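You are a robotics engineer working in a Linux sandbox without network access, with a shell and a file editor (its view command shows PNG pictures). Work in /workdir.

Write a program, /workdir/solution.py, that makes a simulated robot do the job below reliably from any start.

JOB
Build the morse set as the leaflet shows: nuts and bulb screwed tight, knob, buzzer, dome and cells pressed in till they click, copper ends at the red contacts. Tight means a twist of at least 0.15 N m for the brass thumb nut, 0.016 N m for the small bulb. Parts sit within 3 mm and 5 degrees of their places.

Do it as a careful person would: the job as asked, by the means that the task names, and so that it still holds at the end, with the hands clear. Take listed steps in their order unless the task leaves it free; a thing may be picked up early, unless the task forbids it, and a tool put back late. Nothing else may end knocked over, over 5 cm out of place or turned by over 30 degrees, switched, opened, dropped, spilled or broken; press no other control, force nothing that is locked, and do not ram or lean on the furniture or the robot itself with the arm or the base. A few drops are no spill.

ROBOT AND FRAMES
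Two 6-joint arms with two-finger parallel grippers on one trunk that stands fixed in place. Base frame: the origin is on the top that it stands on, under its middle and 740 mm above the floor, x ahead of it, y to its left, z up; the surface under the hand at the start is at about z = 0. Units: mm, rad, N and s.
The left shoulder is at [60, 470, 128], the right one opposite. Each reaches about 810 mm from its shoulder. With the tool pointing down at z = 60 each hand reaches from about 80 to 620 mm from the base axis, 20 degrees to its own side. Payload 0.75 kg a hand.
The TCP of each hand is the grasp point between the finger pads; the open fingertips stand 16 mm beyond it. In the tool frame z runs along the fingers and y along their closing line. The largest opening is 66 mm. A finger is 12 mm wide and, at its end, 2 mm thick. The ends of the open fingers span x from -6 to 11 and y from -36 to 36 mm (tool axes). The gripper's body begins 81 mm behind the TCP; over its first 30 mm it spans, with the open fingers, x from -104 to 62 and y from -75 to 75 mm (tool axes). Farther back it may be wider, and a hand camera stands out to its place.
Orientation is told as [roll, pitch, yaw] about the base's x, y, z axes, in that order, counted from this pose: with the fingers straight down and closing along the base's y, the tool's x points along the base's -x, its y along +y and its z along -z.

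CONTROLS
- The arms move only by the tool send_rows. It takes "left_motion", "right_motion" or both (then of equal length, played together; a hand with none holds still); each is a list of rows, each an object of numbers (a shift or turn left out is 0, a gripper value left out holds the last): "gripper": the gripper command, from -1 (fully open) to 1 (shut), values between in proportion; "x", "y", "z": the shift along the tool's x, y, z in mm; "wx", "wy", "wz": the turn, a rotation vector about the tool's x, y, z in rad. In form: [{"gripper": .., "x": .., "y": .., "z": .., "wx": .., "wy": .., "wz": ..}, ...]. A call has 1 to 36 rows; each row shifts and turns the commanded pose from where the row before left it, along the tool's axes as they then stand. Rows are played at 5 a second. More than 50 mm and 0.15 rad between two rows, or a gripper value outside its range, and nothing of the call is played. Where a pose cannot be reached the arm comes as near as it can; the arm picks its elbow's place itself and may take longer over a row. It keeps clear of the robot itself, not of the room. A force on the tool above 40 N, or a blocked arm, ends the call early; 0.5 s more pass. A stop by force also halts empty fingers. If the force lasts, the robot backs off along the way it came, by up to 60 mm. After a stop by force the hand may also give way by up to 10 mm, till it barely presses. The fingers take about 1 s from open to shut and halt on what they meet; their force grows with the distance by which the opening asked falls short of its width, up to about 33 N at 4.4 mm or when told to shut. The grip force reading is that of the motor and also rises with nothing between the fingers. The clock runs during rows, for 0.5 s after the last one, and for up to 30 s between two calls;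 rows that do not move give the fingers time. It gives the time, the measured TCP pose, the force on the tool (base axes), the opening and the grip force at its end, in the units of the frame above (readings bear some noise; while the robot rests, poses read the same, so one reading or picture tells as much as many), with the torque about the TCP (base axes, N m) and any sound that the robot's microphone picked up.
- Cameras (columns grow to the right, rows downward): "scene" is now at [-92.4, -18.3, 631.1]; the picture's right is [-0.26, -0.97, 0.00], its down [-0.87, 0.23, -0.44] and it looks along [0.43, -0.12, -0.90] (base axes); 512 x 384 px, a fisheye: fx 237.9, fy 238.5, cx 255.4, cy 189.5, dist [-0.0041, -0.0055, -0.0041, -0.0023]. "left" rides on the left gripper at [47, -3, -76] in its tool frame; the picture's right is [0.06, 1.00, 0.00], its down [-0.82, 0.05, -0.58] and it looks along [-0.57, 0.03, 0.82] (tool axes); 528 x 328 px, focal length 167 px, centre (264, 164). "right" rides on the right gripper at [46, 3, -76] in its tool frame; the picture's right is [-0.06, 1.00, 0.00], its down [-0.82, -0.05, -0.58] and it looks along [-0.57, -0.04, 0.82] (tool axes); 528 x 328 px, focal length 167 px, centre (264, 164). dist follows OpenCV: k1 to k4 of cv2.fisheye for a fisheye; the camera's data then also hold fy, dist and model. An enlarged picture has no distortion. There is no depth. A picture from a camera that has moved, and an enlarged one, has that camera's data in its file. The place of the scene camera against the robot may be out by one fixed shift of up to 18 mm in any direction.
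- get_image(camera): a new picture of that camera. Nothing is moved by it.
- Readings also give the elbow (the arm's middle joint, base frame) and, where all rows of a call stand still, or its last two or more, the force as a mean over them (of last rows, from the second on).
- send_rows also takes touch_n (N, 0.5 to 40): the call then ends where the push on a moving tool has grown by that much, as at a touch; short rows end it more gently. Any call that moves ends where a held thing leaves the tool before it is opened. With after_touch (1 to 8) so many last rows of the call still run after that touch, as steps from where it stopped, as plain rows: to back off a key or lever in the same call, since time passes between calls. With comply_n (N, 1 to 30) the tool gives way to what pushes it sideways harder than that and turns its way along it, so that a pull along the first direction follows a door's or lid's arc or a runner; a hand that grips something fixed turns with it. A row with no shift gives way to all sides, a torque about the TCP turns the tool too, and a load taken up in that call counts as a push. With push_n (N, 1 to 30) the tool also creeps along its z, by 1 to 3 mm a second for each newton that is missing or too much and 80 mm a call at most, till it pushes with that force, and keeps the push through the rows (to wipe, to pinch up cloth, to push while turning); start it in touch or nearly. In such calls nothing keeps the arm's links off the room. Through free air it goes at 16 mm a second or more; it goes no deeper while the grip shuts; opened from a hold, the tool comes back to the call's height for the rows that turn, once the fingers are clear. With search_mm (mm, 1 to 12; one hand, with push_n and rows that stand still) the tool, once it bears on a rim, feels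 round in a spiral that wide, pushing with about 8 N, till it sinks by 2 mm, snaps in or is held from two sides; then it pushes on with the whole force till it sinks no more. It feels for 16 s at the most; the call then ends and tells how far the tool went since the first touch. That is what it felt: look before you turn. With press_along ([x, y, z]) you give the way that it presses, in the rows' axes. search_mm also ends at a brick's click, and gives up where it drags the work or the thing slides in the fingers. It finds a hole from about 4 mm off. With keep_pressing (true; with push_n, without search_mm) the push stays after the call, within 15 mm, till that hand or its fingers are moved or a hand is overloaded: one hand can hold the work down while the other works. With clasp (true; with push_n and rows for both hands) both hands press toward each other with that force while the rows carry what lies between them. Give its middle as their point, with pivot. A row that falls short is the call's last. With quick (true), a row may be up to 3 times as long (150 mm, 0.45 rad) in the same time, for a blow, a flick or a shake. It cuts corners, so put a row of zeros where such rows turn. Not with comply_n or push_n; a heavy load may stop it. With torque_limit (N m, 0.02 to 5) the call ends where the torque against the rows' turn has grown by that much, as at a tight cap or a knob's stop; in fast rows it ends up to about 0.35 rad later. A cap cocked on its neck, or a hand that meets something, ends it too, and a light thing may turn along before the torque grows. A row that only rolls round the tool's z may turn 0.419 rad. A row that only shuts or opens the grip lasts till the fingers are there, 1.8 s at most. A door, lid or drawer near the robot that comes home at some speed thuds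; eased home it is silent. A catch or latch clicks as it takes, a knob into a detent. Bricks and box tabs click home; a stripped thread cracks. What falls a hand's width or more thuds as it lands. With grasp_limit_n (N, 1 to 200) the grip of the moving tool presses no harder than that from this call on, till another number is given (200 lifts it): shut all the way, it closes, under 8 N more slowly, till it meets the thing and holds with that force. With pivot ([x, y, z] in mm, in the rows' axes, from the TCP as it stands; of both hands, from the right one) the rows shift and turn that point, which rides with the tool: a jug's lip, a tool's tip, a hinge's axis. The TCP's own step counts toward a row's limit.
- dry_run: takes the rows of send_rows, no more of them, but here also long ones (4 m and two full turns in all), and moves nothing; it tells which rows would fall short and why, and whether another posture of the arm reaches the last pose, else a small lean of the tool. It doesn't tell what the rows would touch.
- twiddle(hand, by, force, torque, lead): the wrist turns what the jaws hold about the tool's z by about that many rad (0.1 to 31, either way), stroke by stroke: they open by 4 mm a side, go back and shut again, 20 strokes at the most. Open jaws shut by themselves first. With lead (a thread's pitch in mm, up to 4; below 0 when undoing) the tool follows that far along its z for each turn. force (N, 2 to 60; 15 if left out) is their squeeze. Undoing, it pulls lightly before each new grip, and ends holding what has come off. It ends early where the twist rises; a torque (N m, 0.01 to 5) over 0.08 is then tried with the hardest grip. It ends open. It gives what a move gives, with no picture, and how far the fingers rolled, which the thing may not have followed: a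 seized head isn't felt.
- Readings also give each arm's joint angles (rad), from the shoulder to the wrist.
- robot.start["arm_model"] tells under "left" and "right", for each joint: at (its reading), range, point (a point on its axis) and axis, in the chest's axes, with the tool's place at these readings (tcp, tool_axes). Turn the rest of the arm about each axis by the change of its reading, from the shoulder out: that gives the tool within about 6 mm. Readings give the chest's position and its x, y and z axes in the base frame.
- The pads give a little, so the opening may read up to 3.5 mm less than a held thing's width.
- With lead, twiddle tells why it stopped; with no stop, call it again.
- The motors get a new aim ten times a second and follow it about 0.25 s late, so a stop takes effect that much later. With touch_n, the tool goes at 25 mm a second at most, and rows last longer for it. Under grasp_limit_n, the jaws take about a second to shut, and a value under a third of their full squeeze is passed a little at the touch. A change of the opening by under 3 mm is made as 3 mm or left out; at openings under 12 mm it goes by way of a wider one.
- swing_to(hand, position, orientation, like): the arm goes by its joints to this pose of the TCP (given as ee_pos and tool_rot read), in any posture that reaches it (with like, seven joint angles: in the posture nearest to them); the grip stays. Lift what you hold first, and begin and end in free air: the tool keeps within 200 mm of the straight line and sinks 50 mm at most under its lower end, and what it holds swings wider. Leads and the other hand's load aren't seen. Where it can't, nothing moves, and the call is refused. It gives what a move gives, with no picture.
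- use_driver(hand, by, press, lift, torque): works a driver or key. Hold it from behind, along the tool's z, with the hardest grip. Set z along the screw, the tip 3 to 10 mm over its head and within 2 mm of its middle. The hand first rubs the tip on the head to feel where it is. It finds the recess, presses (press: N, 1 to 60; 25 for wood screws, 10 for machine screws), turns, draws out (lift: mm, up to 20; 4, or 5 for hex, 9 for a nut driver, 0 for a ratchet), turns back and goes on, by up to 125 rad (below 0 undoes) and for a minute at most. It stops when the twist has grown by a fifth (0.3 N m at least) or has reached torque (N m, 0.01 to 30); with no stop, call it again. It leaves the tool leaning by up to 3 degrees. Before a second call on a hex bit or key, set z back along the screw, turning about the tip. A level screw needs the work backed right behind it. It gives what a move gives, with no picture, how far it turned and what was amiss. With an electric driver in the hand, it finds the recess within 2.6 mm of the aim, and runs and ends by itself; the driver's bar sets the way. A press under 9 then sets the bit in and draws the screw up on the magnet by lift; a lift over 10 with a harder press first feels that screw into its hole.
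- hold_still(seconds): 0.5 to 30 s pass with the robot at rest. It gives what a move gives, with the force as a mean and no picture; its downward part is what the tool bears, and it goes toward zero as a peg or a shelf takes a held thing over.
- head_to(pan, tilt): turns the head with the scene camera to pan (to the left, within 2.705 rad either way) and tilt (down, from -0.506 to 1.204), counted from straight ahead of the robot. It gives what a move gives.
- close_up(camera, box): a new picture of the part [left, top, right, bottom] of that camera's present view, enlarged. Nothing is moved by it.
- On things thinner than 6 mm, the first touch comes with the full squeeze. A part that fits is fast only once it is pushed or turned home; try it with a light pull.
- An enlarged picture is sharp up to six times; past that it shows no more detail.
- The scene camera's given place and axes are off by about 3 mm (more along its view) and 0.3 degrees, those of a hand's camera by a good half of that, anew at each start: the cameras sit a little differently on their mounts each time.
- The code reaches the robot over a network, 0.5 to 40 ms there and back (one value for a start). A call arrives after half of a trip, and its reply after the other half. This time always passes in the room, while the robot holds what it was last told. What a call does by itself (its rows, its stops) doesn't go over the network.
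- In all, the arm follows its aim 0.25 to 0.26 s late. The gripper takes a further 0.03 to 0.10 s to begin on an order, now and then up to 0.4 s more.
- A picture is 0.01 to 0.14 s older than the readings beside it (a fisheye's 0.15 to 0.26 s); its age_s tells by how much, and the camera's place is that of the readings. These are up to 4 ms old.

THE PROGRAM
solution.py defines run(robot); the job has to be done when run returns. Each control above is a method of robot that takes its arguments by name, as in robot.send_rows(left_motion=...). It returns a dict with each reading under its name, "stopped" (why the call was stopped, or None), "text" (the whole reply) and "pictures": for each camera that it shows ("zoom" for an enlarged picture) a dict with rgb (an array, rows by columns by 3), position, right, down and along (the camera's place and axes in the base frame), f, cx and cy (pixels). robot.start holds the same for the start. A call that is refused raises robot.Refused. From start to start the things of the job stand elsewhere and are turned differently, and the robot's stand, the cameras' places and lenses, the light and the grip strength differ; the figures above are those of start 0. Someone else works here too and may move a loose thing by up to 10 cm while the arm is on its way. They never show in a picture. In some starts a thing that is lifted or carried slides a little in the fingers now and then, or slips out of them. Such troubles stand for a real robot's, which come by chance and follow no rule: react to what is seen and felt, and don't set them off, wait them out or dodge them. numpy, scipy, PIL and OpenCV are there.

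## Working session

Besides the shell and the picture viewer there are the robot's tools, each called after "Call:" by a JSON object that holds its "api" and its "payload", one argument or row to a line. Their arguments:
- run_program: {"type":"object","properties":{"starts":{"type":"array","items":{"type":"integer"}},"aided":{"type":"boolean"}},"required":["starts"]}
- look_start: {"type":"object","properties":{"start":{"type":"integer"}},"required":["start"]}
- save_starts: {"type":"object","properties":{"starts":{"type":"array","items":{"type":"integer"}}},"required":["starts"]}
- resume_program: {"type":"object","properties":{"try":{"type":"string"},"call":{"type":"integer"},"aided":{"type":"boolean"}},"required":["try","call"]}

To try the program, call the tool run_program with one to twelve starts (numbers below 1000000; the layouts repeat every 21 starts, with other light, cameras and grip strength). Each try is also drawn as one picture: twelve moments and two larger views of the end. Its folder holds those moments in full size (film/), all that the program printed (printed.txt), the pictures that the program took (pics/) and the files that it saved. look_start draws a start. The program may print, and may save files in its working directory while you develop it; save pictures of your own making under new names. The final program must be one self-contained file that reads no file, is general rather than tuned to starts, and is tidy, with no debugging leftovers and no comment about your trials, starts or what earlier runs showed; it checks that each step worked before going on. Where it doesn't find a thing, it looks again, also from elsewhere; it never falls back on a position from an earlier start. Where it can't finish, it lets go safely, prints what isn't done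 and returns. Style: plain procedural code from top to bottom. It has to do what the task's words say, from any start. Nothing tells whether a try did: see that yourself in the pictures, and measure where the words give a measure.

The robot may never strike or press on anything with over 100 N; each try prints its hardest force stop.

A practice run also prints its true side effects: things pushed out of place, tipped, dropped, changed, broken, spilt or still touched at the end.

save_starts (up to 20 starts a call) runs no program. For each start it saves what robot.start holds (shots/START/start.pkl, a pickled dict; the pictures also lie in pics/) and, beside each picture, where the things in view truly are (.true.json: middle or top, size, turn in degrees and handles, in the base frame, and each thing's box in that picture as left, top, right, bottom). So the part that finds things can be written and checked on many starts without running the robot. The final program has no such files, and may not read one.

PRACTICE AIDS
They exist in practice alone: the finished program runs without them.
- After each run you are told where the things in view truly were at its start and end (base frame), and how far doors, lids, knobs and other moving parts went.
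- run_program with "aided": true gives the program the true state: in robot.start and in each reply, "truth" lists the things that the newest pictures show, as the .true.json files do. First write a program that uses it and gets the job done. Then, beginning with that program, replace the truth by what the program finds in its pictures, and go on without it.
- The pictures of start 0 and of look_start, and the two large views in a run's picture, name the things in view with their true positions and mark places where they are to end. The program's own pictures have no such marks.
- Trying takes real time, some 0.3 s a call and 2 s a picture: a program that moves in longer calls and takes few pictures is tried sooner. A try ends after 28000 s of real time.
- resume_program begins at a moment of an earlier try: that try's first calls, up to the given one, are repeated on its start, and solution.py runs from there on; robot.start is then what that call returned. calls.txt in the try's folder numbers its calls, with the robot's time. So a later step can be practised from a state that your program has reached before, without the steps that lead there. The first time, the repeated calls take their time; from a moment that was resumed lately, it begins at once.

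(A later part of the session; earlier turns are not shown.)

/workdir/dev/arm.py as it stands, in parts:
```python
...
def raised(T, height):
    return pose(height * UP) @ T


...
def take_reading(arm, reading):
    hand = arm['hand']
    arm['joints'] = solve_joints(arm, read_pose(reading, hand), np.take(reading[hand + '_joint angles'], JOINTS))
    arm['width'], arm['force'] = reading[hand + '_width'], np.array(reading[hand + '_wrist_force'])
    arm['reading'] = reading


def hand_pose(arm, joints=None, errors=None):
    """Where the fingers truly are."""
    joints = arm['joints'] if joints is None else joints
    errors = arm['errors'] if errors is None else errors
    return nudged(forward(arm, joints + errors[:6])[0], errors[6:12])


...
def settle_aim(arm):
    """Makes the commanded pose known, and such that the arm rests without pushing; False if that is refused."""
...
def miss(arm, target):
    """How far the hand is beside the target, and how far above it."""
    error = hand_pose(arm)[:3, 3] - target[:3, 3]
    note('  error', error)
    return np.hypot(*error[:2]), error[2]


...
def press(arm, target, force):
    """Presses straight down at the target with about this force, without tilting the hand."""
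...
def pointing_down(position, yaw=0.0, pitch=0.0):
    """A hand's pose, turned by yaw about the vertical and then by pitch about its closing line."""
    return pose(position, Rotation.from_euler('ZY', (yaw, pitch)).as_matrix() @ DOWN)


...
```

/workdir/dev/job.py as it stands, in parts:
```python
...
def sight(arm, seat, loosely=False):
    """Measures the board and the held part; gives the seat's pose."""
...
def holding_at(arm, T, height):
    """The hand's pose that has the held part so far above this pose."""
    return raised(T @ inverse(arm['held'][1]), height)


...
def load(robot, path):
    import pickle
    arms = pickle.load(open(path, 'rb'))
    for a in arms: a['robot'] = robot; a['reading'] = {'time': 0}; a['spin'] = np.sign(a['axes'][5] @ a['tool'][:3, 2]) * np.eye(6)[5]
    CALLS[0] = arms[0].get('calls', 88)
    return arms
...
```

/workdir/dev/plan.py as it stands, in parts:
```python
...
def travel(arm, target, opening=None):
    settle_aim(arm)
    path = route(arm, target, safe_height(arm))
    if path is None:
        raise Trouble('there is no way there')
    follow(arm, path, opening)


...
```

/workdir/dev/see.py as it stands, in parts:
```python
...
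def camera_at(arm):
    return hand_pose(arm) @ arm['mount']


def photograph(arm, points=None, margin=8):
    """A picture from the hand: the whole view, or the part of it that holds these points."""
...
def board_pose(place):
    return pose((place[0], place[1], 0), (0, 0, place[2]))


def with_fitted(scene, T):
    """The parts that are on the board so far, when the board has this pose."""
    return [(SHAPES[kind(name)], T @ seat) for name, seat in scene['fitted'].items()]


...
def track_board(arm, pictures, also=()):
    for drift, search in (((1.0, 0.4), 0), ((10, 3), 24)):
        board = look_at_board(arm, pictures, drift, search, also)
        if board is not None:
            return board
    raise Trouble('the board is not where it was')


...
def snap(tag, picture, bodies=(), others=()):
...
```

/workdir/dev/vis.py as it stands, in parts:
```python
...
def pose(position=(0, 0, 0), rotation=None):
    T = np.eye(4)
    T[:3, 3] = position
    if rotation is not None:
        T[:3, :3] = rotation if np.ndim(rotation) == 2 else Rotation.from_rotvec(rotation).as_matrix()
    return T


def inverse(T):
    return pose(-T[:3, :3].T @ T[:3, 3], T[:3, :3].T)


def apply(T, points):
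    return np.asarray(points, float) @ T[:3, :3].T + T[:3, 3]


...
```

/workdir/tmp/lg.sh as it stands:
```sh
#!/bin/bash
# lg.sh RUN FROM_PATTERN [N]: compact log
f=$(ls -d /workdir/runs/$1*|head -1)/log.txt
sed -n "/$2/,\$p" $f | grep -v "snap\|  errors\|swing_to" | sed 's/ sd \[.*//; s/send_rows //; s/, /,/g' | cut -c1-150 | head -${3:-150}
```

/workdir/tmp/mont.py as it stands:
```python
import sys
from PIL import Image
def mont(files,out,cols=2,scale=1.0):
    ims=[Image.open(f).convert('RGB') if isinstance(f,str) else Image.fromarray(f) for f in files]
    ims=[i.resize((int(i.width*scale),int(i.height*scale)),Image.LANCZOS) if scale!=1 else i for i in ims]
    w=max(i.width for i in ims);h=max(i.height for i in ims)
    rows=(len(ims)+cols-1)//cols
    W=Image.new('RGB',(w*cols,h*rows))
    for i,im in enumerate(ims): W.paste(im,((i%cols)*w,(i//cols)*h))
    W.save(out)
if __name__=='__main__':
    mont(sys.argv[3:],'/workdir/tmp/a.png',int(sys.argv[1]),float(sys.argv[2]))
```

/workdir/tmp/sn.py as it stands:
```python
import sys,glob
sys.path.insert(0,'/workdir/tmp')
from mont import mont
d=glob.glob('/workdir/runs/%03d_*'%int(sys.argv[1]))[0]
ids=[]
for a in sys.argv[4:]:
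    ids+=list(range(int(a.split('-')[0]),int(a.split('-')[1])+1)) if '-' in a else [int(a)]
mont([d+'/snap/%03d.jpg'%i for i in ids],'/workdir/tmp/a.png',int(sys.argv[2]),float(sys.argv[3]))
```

Call:
{"api": "resume_program", "payload": {
  "try": "037_start1",
  "call": 820
}}

```text
start 1: the program ran to its end; ended at 1058 s after 83 calls; force stops 0; side effects: none; picture: runs/040_start1/film.png
truly, at the start (base frame, mm): morse board middle [183.0, -18.0, 20.0], turned -90.0 degrees; spacer block middle [233.0, 190.0, 10.0], turned 0.0 degrees; brass strip middle [165.0, 265.0, 21.0], turned 0.0 degrees; brass thumb nut middle [153.0, 189.0, 11.0], turned 90.0 degrees; brass thumb nut middle [107.0, 189.0, 11.0], turned 90.0 degrees; round cell middle [218.0, -271.0, 17.0], turned -92.0 degrees; round cell middle [215.0, -341.0, 17.0], turned 88.0 degrees; key knob middle [62.0, 189.0, 15.0], turned 90.0 degrees; buzzer middle [143.0, -263.0, 14.0], turned 88.0 degrees; lamp dome middle [140.0, -343.0, 23.0], turned 88.0 degrees; orange t-shirt middle [289.0, 547.0, 31.0], its own corners (two of the hem, then the upper outer ends) [[321.0, 558.0, 9.0], [295.0, 565.0, 1.0], [231.0, 633.0, 1.0], [316.0, 447.0, 2.0]], the middle of its top edge [245.0, 530.0, 2.0], 21% lying open; buzzer parts tray middle [167.0, -304.0, 7.0], turned -92.0 degrees; magnifying glass middle [630.0, 560.0, 9.0], turned -65.0 degrees; tape measure middle [650.0, -530.0, 33.0], turned -70.0 degrees; key parts tray middle [165.0, 225.0, 10.0], turned -90.0 degrees; morse set leaflet middle [415.0, -15.0, 133.0], turned -89.0 degrees
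truly, at the end (base frame, mm): morse board middle [170.0, -1.0, 20.0], turned -97.0 degrees; spacer block middle [124.0, 72.0, 24.0], turned -97.0 degrees; brass strip middle [116.0, 10.0, 35.0], turned -97.0 degrees; brass thumb nut middle [127.0, 100.0, 39.0], turned 164.0 degrees; brass thumb nut middle [120.0, 45.0, 39.0], turned 164.0 degrees; round cell middle [216.0, 85.0, 34.0], turned -97.0 degrees; round cell middle [208.0, 28.0, 34.0], turned -97.0 degrees; key knob middle [105.0, -79.0, 42.0], turned 77.0 degrees; buzzer middle [206.0, -34.0, 28.0], turned 87.0 degrees; lamp dome middle [198.0, -98.0, 41.0], turned 38.0 degrees; orange t-shirt middle [289.0, 547.0, 31.0], its own corners (two of the hem, then the upper outer ends) [[321.0, 558.0, 9.0], [295.0, 565.0, 1.0], [231.0, 633.0, 1.0], [316.0, 447.0, 2.0]], the middle of its top edge [245.0, 530.0, 2.0], 21% lying open; buzzer parts tray middle [167.0, -303.0, 7.0], turned -93.0 degrees; key parts tray middle [165.0, 225.0, 10.0], turned -90.0 degrees; tape measure middle [650.0, -530.0, 33.0], turned -70.0 degrees; magnifying glass middle [630.0, 560.0, 9.0], turned -65.0 degrees; offcut bin middle [620.0, -680.0, 63.0], turned -90.0 degrees
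```

```bash
cd /workdir; tmp/lg.sh 040 'STEP cell 1' 120 | grep -v "^board\|^cell" | cut -c1-130
```

```text
STEP cell 1 call 820 time 0 0
PLAN cell 1 right direct [177.41,173.93]
   #825 r 36  t 920.5 [213.44,-259.89,91.56] w 66.0 F [5.0,7.6,0.6]
   #826 r 13  t 923.6 [214.16,-267.26,86.36] w 66.0 F [0.6,2.2,1.0]
   #828 r 13  t 926.9 [214.43,-268.31,51.76] w 42.0 F [-1.2,-0.4,-3.6]
   #830 r 16  t 930.7 [215.45,-268.42,29.22] w 42.0 F [1.8,2.5,-1.1]
  error [0.43,0.15,-0.74]
  error [0.43,0.15,-0.74]
   #831 r 2  t 931.6 [215.46,-268.41,29.23] w 42.0 F [2.2,2.3,-1.0]
   #832 r 3 {'grasp_limit_n': 200} t 933.1 [216.47,-267.74,29.11] w 24.5 F [2.2,2.9,-0.4]
   #833 r 23  t 938.2 [216.41,-267.1,100.83] w 24.5 F [3.4,3.6,1.1]
   #836 r 36  t 946.7 [207.98,88.66,73.84] w 24.5 F [6.3,22.4,1.7]
  held [2.6,-0.01,12.5] [0.01,0.29,179.84]
  off seat [-2.6,-0.28,28.17,-0.14,0.45,0.22]
   #839 r 7  t 949.1 [209.79,87.38,66.59] w 24.5 F [0.8,6.2,-2.4]
  held [2.63,-0.14,12.48] [0.03,0.27,179.76]
  off seat [-0.38,-1.53,19.69,-0.25,0.27,0.26]
   #842 r 12  t 952.4 [211.41,87.88,58.79] w 24.5 F [-2.6,-10.7,-3.0]
  error [1.05,-0.98,0.72]
   #843 r 13  t 955.5 [210.7,89.34,50.11] w 24.5 F [1.0,1.6,-2.1]
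  error [2.43,0.25,1.04]
  held [2.7,-0.01,12.36] [0.02,0.24,179.87]
  off seat [0.7,0.06,3.73,0.24,0.03,-0.45]
   #847 r 2  t 958.5 [211.01,88.74,46.83] w 24.5 F [2.2,11.2,-0.4]
   #848 r 3  t 959.8 [211.11,88.94,46.93] w 41.5 F [5.3,16.7,0.8]
   #849 r 16  t 963.5 [211.16,88.17,73.03] w 41.5 F [-4.4,-16.2,-3.5]
  fitted [0.77,-0.21,0.79,0.09,-0.01,-0.29]
STEP cell 2 call 851 time 0 963.5
PLAN cell 2 right direct [-2.17,173.67]
   #856 r 36  t 972.8 [215.77,-218.08,93.1] w 65.5 F [5.3,8.8,-0.3]
   #857 r 20  t 977.3 [216.26,-339.27,84.5] w 65.5 F [0.7,0.5,-2.5]
   #859 r 13  t 980.5 [216.76,-337.83,52.56] w 41.5 F [-0.9,-1.4,-2.7]
   #861 r 18  t 984.8 [217.71,-337.61,30.38] w 41.5 F [4.0,2.9,-1.3]
  error [0.91,0.19,0.43]
  error [0.91,0.19,0.43]
   #862 r 2  t 985.7 [217.81,-337.62,30.38] w 41.5 F [1.9,1.4,-3.5]
   #863 r 3 {'grasp_limit_n': 200} t 987.0 [217.4,-338.0,30.58] w 24.5 F [-1.9,-2.0,-0.4]
   #864 r 24  t 992.4 [217.28,-338.08,102.26] w 24.5 F [-1.5,-0.1,-0.1]
   #867 r 36  t 1000.8 [202.23,17.01,99.81] w 24.5 F [-4.3,-14.7,-3.5]
   #868 r 14  t 1004.1 [201.03,32.72,78.2] w 24.5 F [-0.6,-1.7,-1.6]
  held [3.1,0.02,13.3] [0.22,-0.06,179.55]
  off seat [-2.91,0.51,31.28,0.28,0.35,0.3]
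   #871 r 9  t 1007.0 [203.95,31.35,71.34] w 24.5 F [1.3,3.1,-0.7]
  held [3.12,-0.0,13.47] [0.24,-0.36,179.53]
  off seat [0.22,-0.54,23.97,0.03,-0.27,-0.06]
   #874 r 13  t 1010.5 [203.96,30.33,58.99] w 24.5 F [-2.0,-8.9,-4.1]
  error [-0.18,-0.99,0.49]
   #875 r 13  t 1013.6 [204.19,31.69,54.99] w 24.5 F [0.0,-2.5,0.8]
  error [2.14,0.13,5.48]
   #876 r 12  t 1016.5 [202.31,31.58,75.07] w 24.5 F [4.5,15.2,1.3]
  held [3.05,0.0,13.57] [0.24,-0.26,179.53]
  off seat [-1.49,-0.57,27.62,-0.25,0.09,0.03]
   #879 r 7  t 1019.0 [202.94,30.18,69.56] w 24.5 F [2.0,5.9,-0.6]
  held [3.08,-0.06,13.58] [0.25,-0.32,179.53]
  off seat [-0.69,-2.05,22.17,-0.23,0.06,0.18]
   #882 r 13  t 1022.5 [204.87,30.75,58.67] w 24.5 F [-1.7,-3.3,-2.7]
  error [0.78,-0.68,-0.05]
   #883 r 13  t 1025.7 [203.99,32.02,54.59] w 24.5 F [-1.2,-8.7,-1.1]
  error [1.99,0.35,4.86]
   #884 r 13  t 1028.8 [202.82,29.92,76.77] w 24.5 F [1.0,5.0,-0.8]
  held [3.02,-0.04,13.71] [0.26,-0.29,179.59]
  off seat [-0.82,-2.14,29.24,-0.2,0.09,-0.18]
   #887 r 8  t 1031.4 [204.43,31.91,72.78] w 24.5 F [1.3,4.1,-1.2]
  held [3.09,-0.01,13.58] [0.27,-0.32,179.64]
  off seat [0.77,0.11,25.4,0.16,0.04,-0.2]
   #890 r 14  t 1035.2 [205.35,31.37,58.48] w 24.5 F [2.4,5.4,-0.3]
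  error [1.43,0.07,-0.22]
   #891 r 13  t 1038.6 [203.98,31.42,51.8] w 24.5 F [3.0,8.7,3.7]
  error [2.15,-0.11,2.1]
  held [3.11,0.03,13.54] [0.26,-0.22,179.76]
  off seat [0.58,-0.16,4.23,0.23,0.15,-0.27]
   #895 r 2  t 1041.5 [203.84,31.3,48.36] w 24.5 F [-4.5,-18.2,-6.8]
   #896 r 3  t 1042.8 [203.95,31.9,49.17] w 41.5 F [-3.2,-8.7,-2.7]
   #897 r 15  t 1046.3 [203.88,30.61,73.65] w 41.5 F [2.0,5.8,0.3]
  fitted [0.62,-0.44,1.14,0.12,0.26,-0.23]
   #902 r 36  t 1055.2 [273.62,-368.45,202.04] w 41.5 F [4.6,3.3,-1.0]
   #903 r 11  t 1058.0 [289.65,-478.01,229.82] w 41.5 F [1.4,1.3,-0.1]
```

View /workdir/runs/040_start1/film.png

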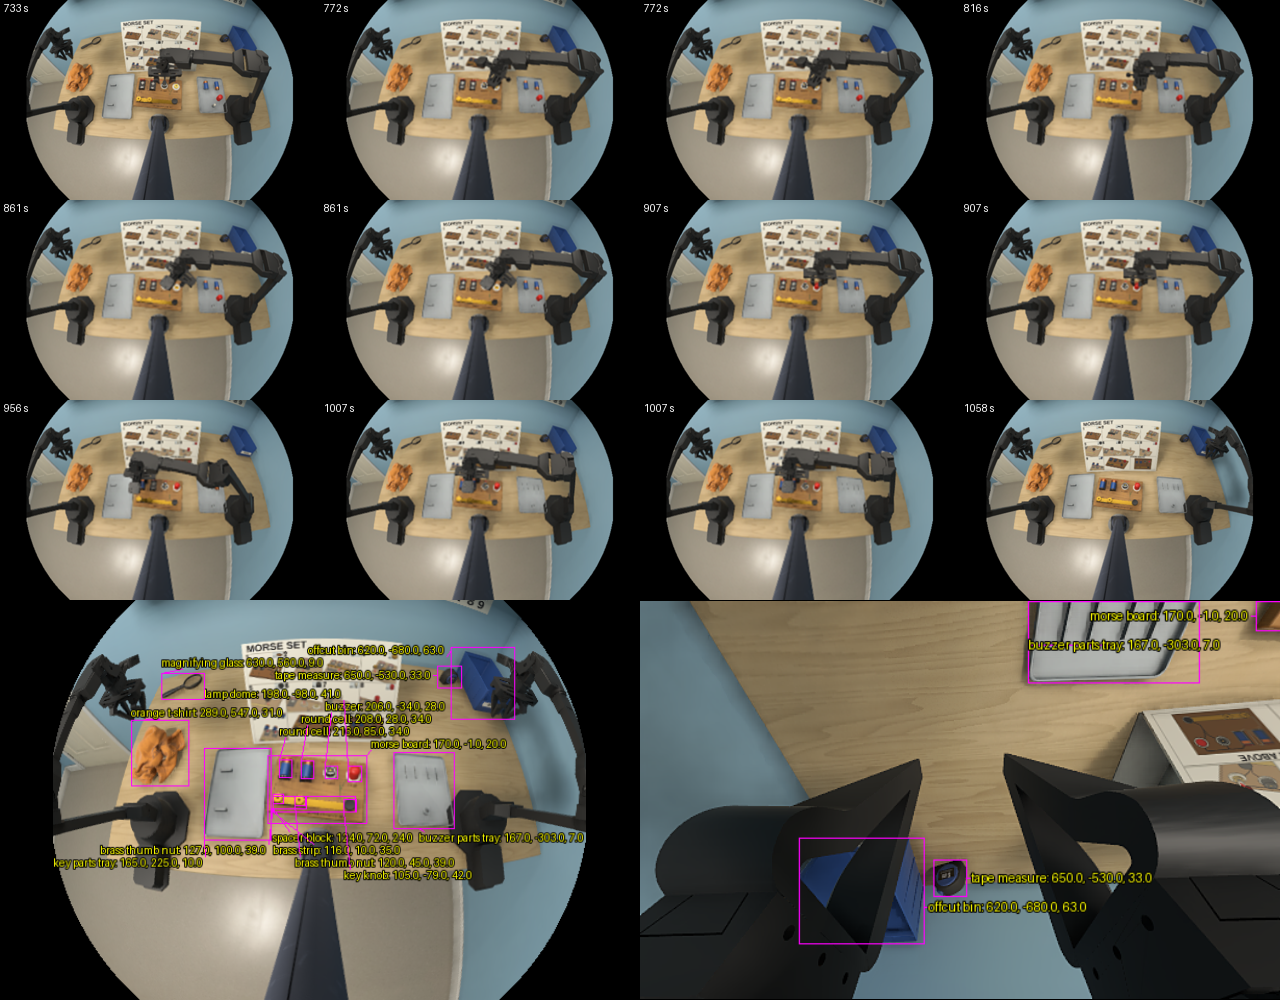

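```bash
cd /workdir; cat > solution.py <<'E'
import sys; sys.path.insert(0,'/workdir/dev')
from job import *
def run(robot):
    arms=load(robot,'/workdir/runs/040_start1/cell2.pkl'); arm=arms[1]
    B=board_pose(arm['scene']['place'])
    for (x,y,z,yaw) in ((-34,20,62,0),(-34,10,62,1.45),(-34,60,62,1.45),(-80,10,66,1.45),(-80,60,66,1.45)):
        travel(arm,pointing_down(apply(B,(x,y,z)),yaw),66)
        p=photograph(arm); b=track_board(arm,[p])
        yy=9 if y<30 else 61; xx=-34 if x>-50 else -92
        p=photograph(arm,apply(b,[(xx,yy,30)]))
        to=inverse(camera_at(arm))
        snap('h',p,[(BOARD,to@b)]+[(s,to@T) for s,T in with_fitted(arm['scene'],b)])
E
```

```text
(no output)
```

Call:
{"api": "resume_program", "payload": {
  "try": "040_start1",
  "call": 851
}}

```text
start 1: the program ran to its end; ended at 1007 s after 27 calls; force stops 0; side effects: none; picture: runs/041_start1/film.png
truly, at the start (base frame, mm): morse board middle [183.0, -18.0, 20.0], turned -90.0 degrees; spacer block middle [233.0, 190.0, 10.0], turned 0.0 degrees; brass strip middle [165.0, 265.0, 21.0], turned 0.0 degrees; brass thumb nut middle [153.0, 189.0, 11.0], turned 90.0 degrees; brass thumb nut middle [107.0, 189.0, 11.0], turned 90.0 degrees; round cell middle [218.0, -271.0, 17.0], turned -92.0 degrees; round cell middle [215.0, -341.0, 17.0], turned 88.0 degrees; key knob middle [62.0, 189.0, 15.0], turned 90.0 degrees; buzzer middle [143.0, -263.0, 14.0], turned 88.0 degrees; lamp dome middle [140.0, -343.0, 23.0], turned 88.0 degrees; orange t-shirt middle [289.0, 547.0, 31.0], its own corners (two of the hem, then the upper outer ends) [[321.0, 558.0, 9.0], [295.0, 565.0, 1.0], [231.0, 633.0, 1.0], [316.0, 447.0, 2.0]], the middle of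 its top edge [245.0, 530.0, 2.0], 21% lying open; buzzer parts tray middle [167.0, -304.0, 7.0], turned -92.0 degrees; magnifying glass middle [630.0, 560.0, 9.0], turned -65.0 degrees; tape measure middle [650.0, -530.0, 33.0], turned -70.0 degrees; key parts tray middle [165.0, 225.0, 10.0], turned -90.0 degrees; morse set leaflet middle [415.0, -15.0, 133.0], turned -89.0 degrees
truly, at the end (base frame, mm): morse board middle [170.0, -1.0, 20.0], turned -97.0 degrees; spacer block middle [124.0, 72.0, 24.0], turned -97.0 degrees; brass strip middle [117.0, 10.0, 35.0], turned -97.0 degrees; brass thumb nut middle [127.0, 100.0, 39.0], turned 164.0 degrees; brass thumb nut middle [120.0, 45.0, 39.0], turned 164.0 degrees; round cell middle [216.0, 86.0, 34.0], turned -97.0 degrees; round cell middle [215.0, -340.0, 17.0], turned 87.0 degrees; key knob middle [106.0, -79.0, 42.0], turned 77.0 degrees; buzzer middle [206.0, -34.0, 28.0], turned 87.0 degrees; lamp dome middle [199.0, -97.0, 41.0], turned 38.0 degrees; key parts tray middle [165.0, 225.0, 10.0], turned -90.0 degrees; morse set leaflet middle [415.0, -15.0, 133.0], turned -89.0 degrees; orange t-shirt middle [289.0, 547.0, 31.0], its own corners (two of the hem, then the upper outer ends) [[321.0, 558.0, 9.0], [295.0, 565.0, 1.0], [231.0, 633.0, 1.0], [316.0, 447.0, 2.0]], the middle of its top edge [245.0, 530.0, 2.0], 21% lying open; buzzer parts tray middle [167.0, -303.0, 7.0], turned -93.0 degrees; magnifying glass middle [630.0, 560.0, 9.0], turned -65.0 degrees
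```

```bash
cd /workdir; python tmp/sn.py 41 2 0.9 2 4 6 8 10
```

```text
(no output)
```

View /workdir/tmp/a.png

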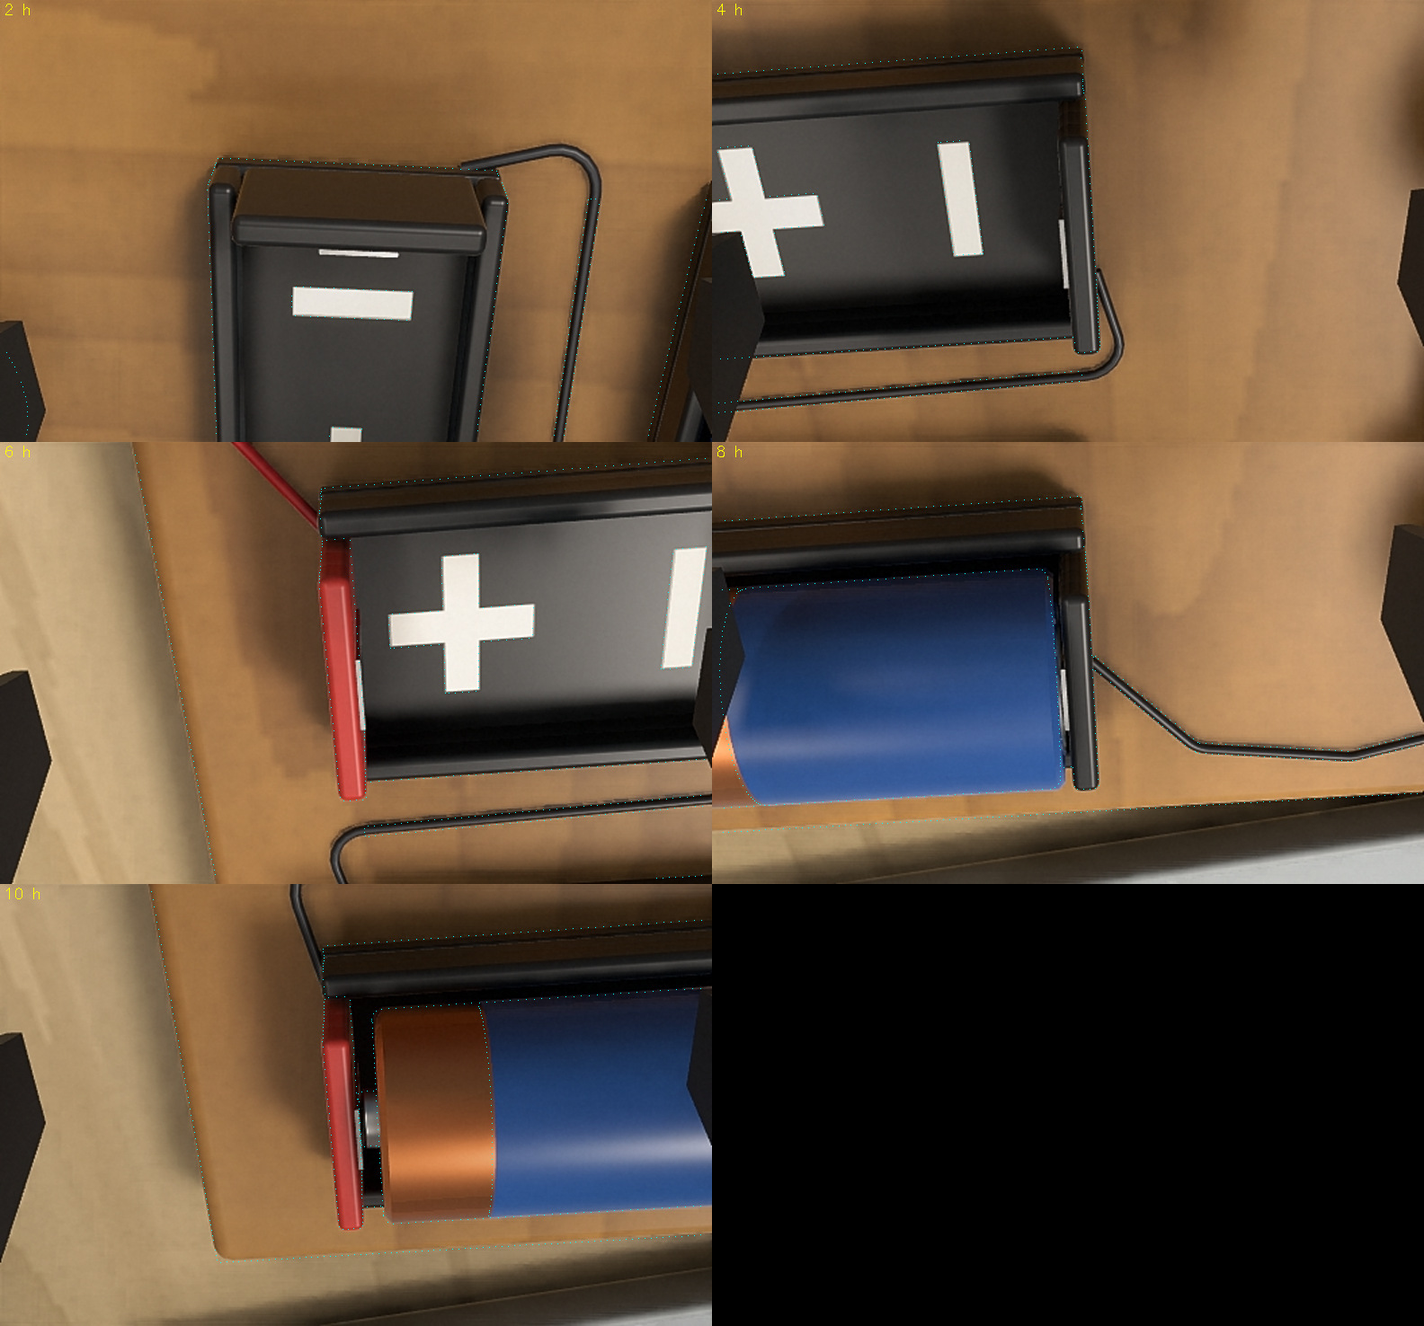

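```bash
cd /workdir; cat > solution.py <<'E'
import sys; sys.path.insert(0,'/workdir/dev')
from job import *
def run(robot):
    arms=load(robot,'/workdir/runs/040_start1/cell2.pkl'); arm=arms[1]; CALLS[0]=875
    arm['scene']['loose']=[]
    arm['held']=('cell 2',pose((3.12,0,13.47),Rotation.from_euler('z',179.6,degrees=True).as_matrix()@DOWN))
    take_reading(arm,robot.start); settle_aim(arm); arm['clicked']=False
    goal=sight(arm,SEATS['cell 2'],True)
    for force in (-3,-1.5,0,1.5,3,6,10):
        if arm['clicked']: break
        here=hand_pose(arm)
        press(arm,raised(here,-4.5-force),0.001); miss(arm,holding_at(arm,goal,0))
        goal=sight(arm,SEATS['cell 2'],True)
E
```

```text
(no output)
```

Call:
{"api": "resume_program", "payload": {
  "try": "040_start1",
  "call": 875
}}

```text
start 1: the program ran to its end; ended at 1025 s after 18 calls; force stops 0; side effects: morse cell1 is still touched; picture: runs/042_start1/film.png
truly, at the start (base frame, mm): morse board middle [183.0, -18.0, 20.0], turned -90.0 degrees; spacer block middle [233.0, 190.0, 10.0], turned 0.0 degrees; brass strip middle [165.0, 265.0, 21.0], turned 0.0 degrees; brass thumb nut middle [153.0, 189.0, 11.0], turned 90.0 degrees; brass thumb nut middle [107.0, 189.0, 11.0], turned 90.0 degrees; round cell middle [218.0, -271.0, 17.0], turned -92.0 degrees; round cell middle [215.0, -341.0, 17.0], turned 88.0 degrees; key knob middle [62.0, 189.0, 15.0], turned 90.0 degrees; buzzer middle [143.0, -263.0, 14.0], turned 88.0 degrees; lamp dome middle [140.0, -343.0, 23.0], turned 88.0 degrees; orange t-shirt middle [289.0, 547.0, 31.0], its own corners (two of the hem, then the upper outer ends) [[321.0, 558.0, 9.0], [295.0, 565.0, 1.0], [231.0, 633.0, 1.0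], [316.0, 447.0, 2.0]], the middle of its top edge [245.0, 530.0, 2.0], 21% lying open; buzzer parts tray middle [167.0, -304.0, 7.0], turned -92.0 degrees; magnifying glass middle [630.0, 560.0, 9.0], turned -65.0 degrees; tape measure middle [650.0, -530.0, 33.0], turned -70.0 degrees; key parts tray middle [165.0, 225.0, 10.0], turned -90.0 degrees; morse set leaflet middle [415.0, -15.0, 133.0], turned -89.0 degrees
truly, at the end (base frame, mm): morse board middle [170.0, -1.0, 20.0], turned -97.0 degrees; spacer block middle [124.0, 72.0, 24.0], turned -97.0 degrees; brass strip middle [116.0, 10.0, 35.0], turned -97.0 degrees; brass thumb nut middle [127.0, 100.0, 39.0], turned 164.0 degrees; brass thumb nut middle [120.0, 45.0, 39.0], turned 164.0 degrees; round cell middle [216.0, 86.0, 34.0], turned -97.0 degrees; round cell middle [209.0, 29.0, 34.0], turned -97.0 degrees; key knob middle [105.0, -79.0, 42.0], turned 77.0 degrees; buzzer middle [206.0, -34.0, 28.0], turned 87.0 degrees; lamp dome middle [199.0, -97.0, 41.0], turned 38.0 degrees; morse set leaflet middle [415.0, -15.0, 133.0], turned -89.0 degrees; key parts tray middle [165.0, 225.0, 10.0], turned -90.0 degrees; orange t-shirt middle [289.0, 547.0, 31.0], its own corners (two of the hem, then the upper outer ends) [[321.0, 558.0, 9.0], [295.0, 565.0, 1.0], [231.0, 633.0, 1.0], [316.0, 447.0, 2.0]], the middle of its top edge [245.0, 530.0, 2.0], 21% lying open; buzzer parts tray middle [167.0, -303.0, 7.0], turned -93.0 degrees; magnifying glass middle [630.0, 560.0, 9.0], turned -65.0 degrees
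```

```bash
cd /workdir; grep -v "^board\|^cell\|errors\|  snap" runs/042_start1/log.txt | cut -c1-130
```

```text
   #876 r swing_to 0  t 1014.3 [204.41, 31.62, 54.99] w 24.5 F [-0.3, -1.9, -2.8]
  held [3.09, 0.03, 13.53] [0.0, -0.25, 179.68]
  off seat [0.55, -0.14, 7.84, 0.65, -0.03, -0.35]
   #879 r send_rows 5  t 1016.5 [204.18, 31.53, 54.2] w 24.5 F [3.2, 10.9, 6.8]
  error [1.65, -0.0, 6.68]
  held [3.12, 0.03, 13.53] [0.0, -0.33, 179.73]
  off seat [0.59, -0.17, 6.82, 0.74, -0.14, -0.41]
   #882 r send_rows 5  t 1018.6 [204.07, 31.35, 53.1] w 24.5 F [2.2, 8.0, 7.0]
  error [1.49, -0.34, 5.4]
  held [3.11, 0.03, 13.53] [0.0, -0.33, 179.73]
  off seat [0.59, -0.17, 5.72, 0.84, -0.16, -0.43]
   #885 r send_rows 5  t 1020.6 [204.05, 31.65, 52.11] w 24.5 F [-0.2, -1.4, 5.8]
  error [1.55, 0.01, 4.5]
  held [3.1, 0.04, 13.55] [0.0, -0.3, 179.71]
  off seat [0.59, -0.14, 4.76, 0.9, -0.11, -0.41]
   #888 r send_rows 5  t 1022.6 [204.06, 31.88, 50.7] w 24.5 F [2.0, 6.0, 8.8]
  error [1.55, 0.3, 2.83]
  held [3.07, 0.03, 13.55] [0.0, -0.24, 179.73]
  off seat [0.56, -0.04, 3.28, 1.02, -0.06, -0.44]
   #891 r send_rows 5  t 1024.7 [204.17, 31.68, 47.8] w 24.5 F [3.3, 9.8, 12.5] heard: snap
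  error [2.03, 0.03, 0.06]
  held [3.14, 0.03, 13.39] [-0.0, -0.26, 179.61]
  off seat [0.62, -0.03, 0.5, 1.21, -0.12, -0.33]
```

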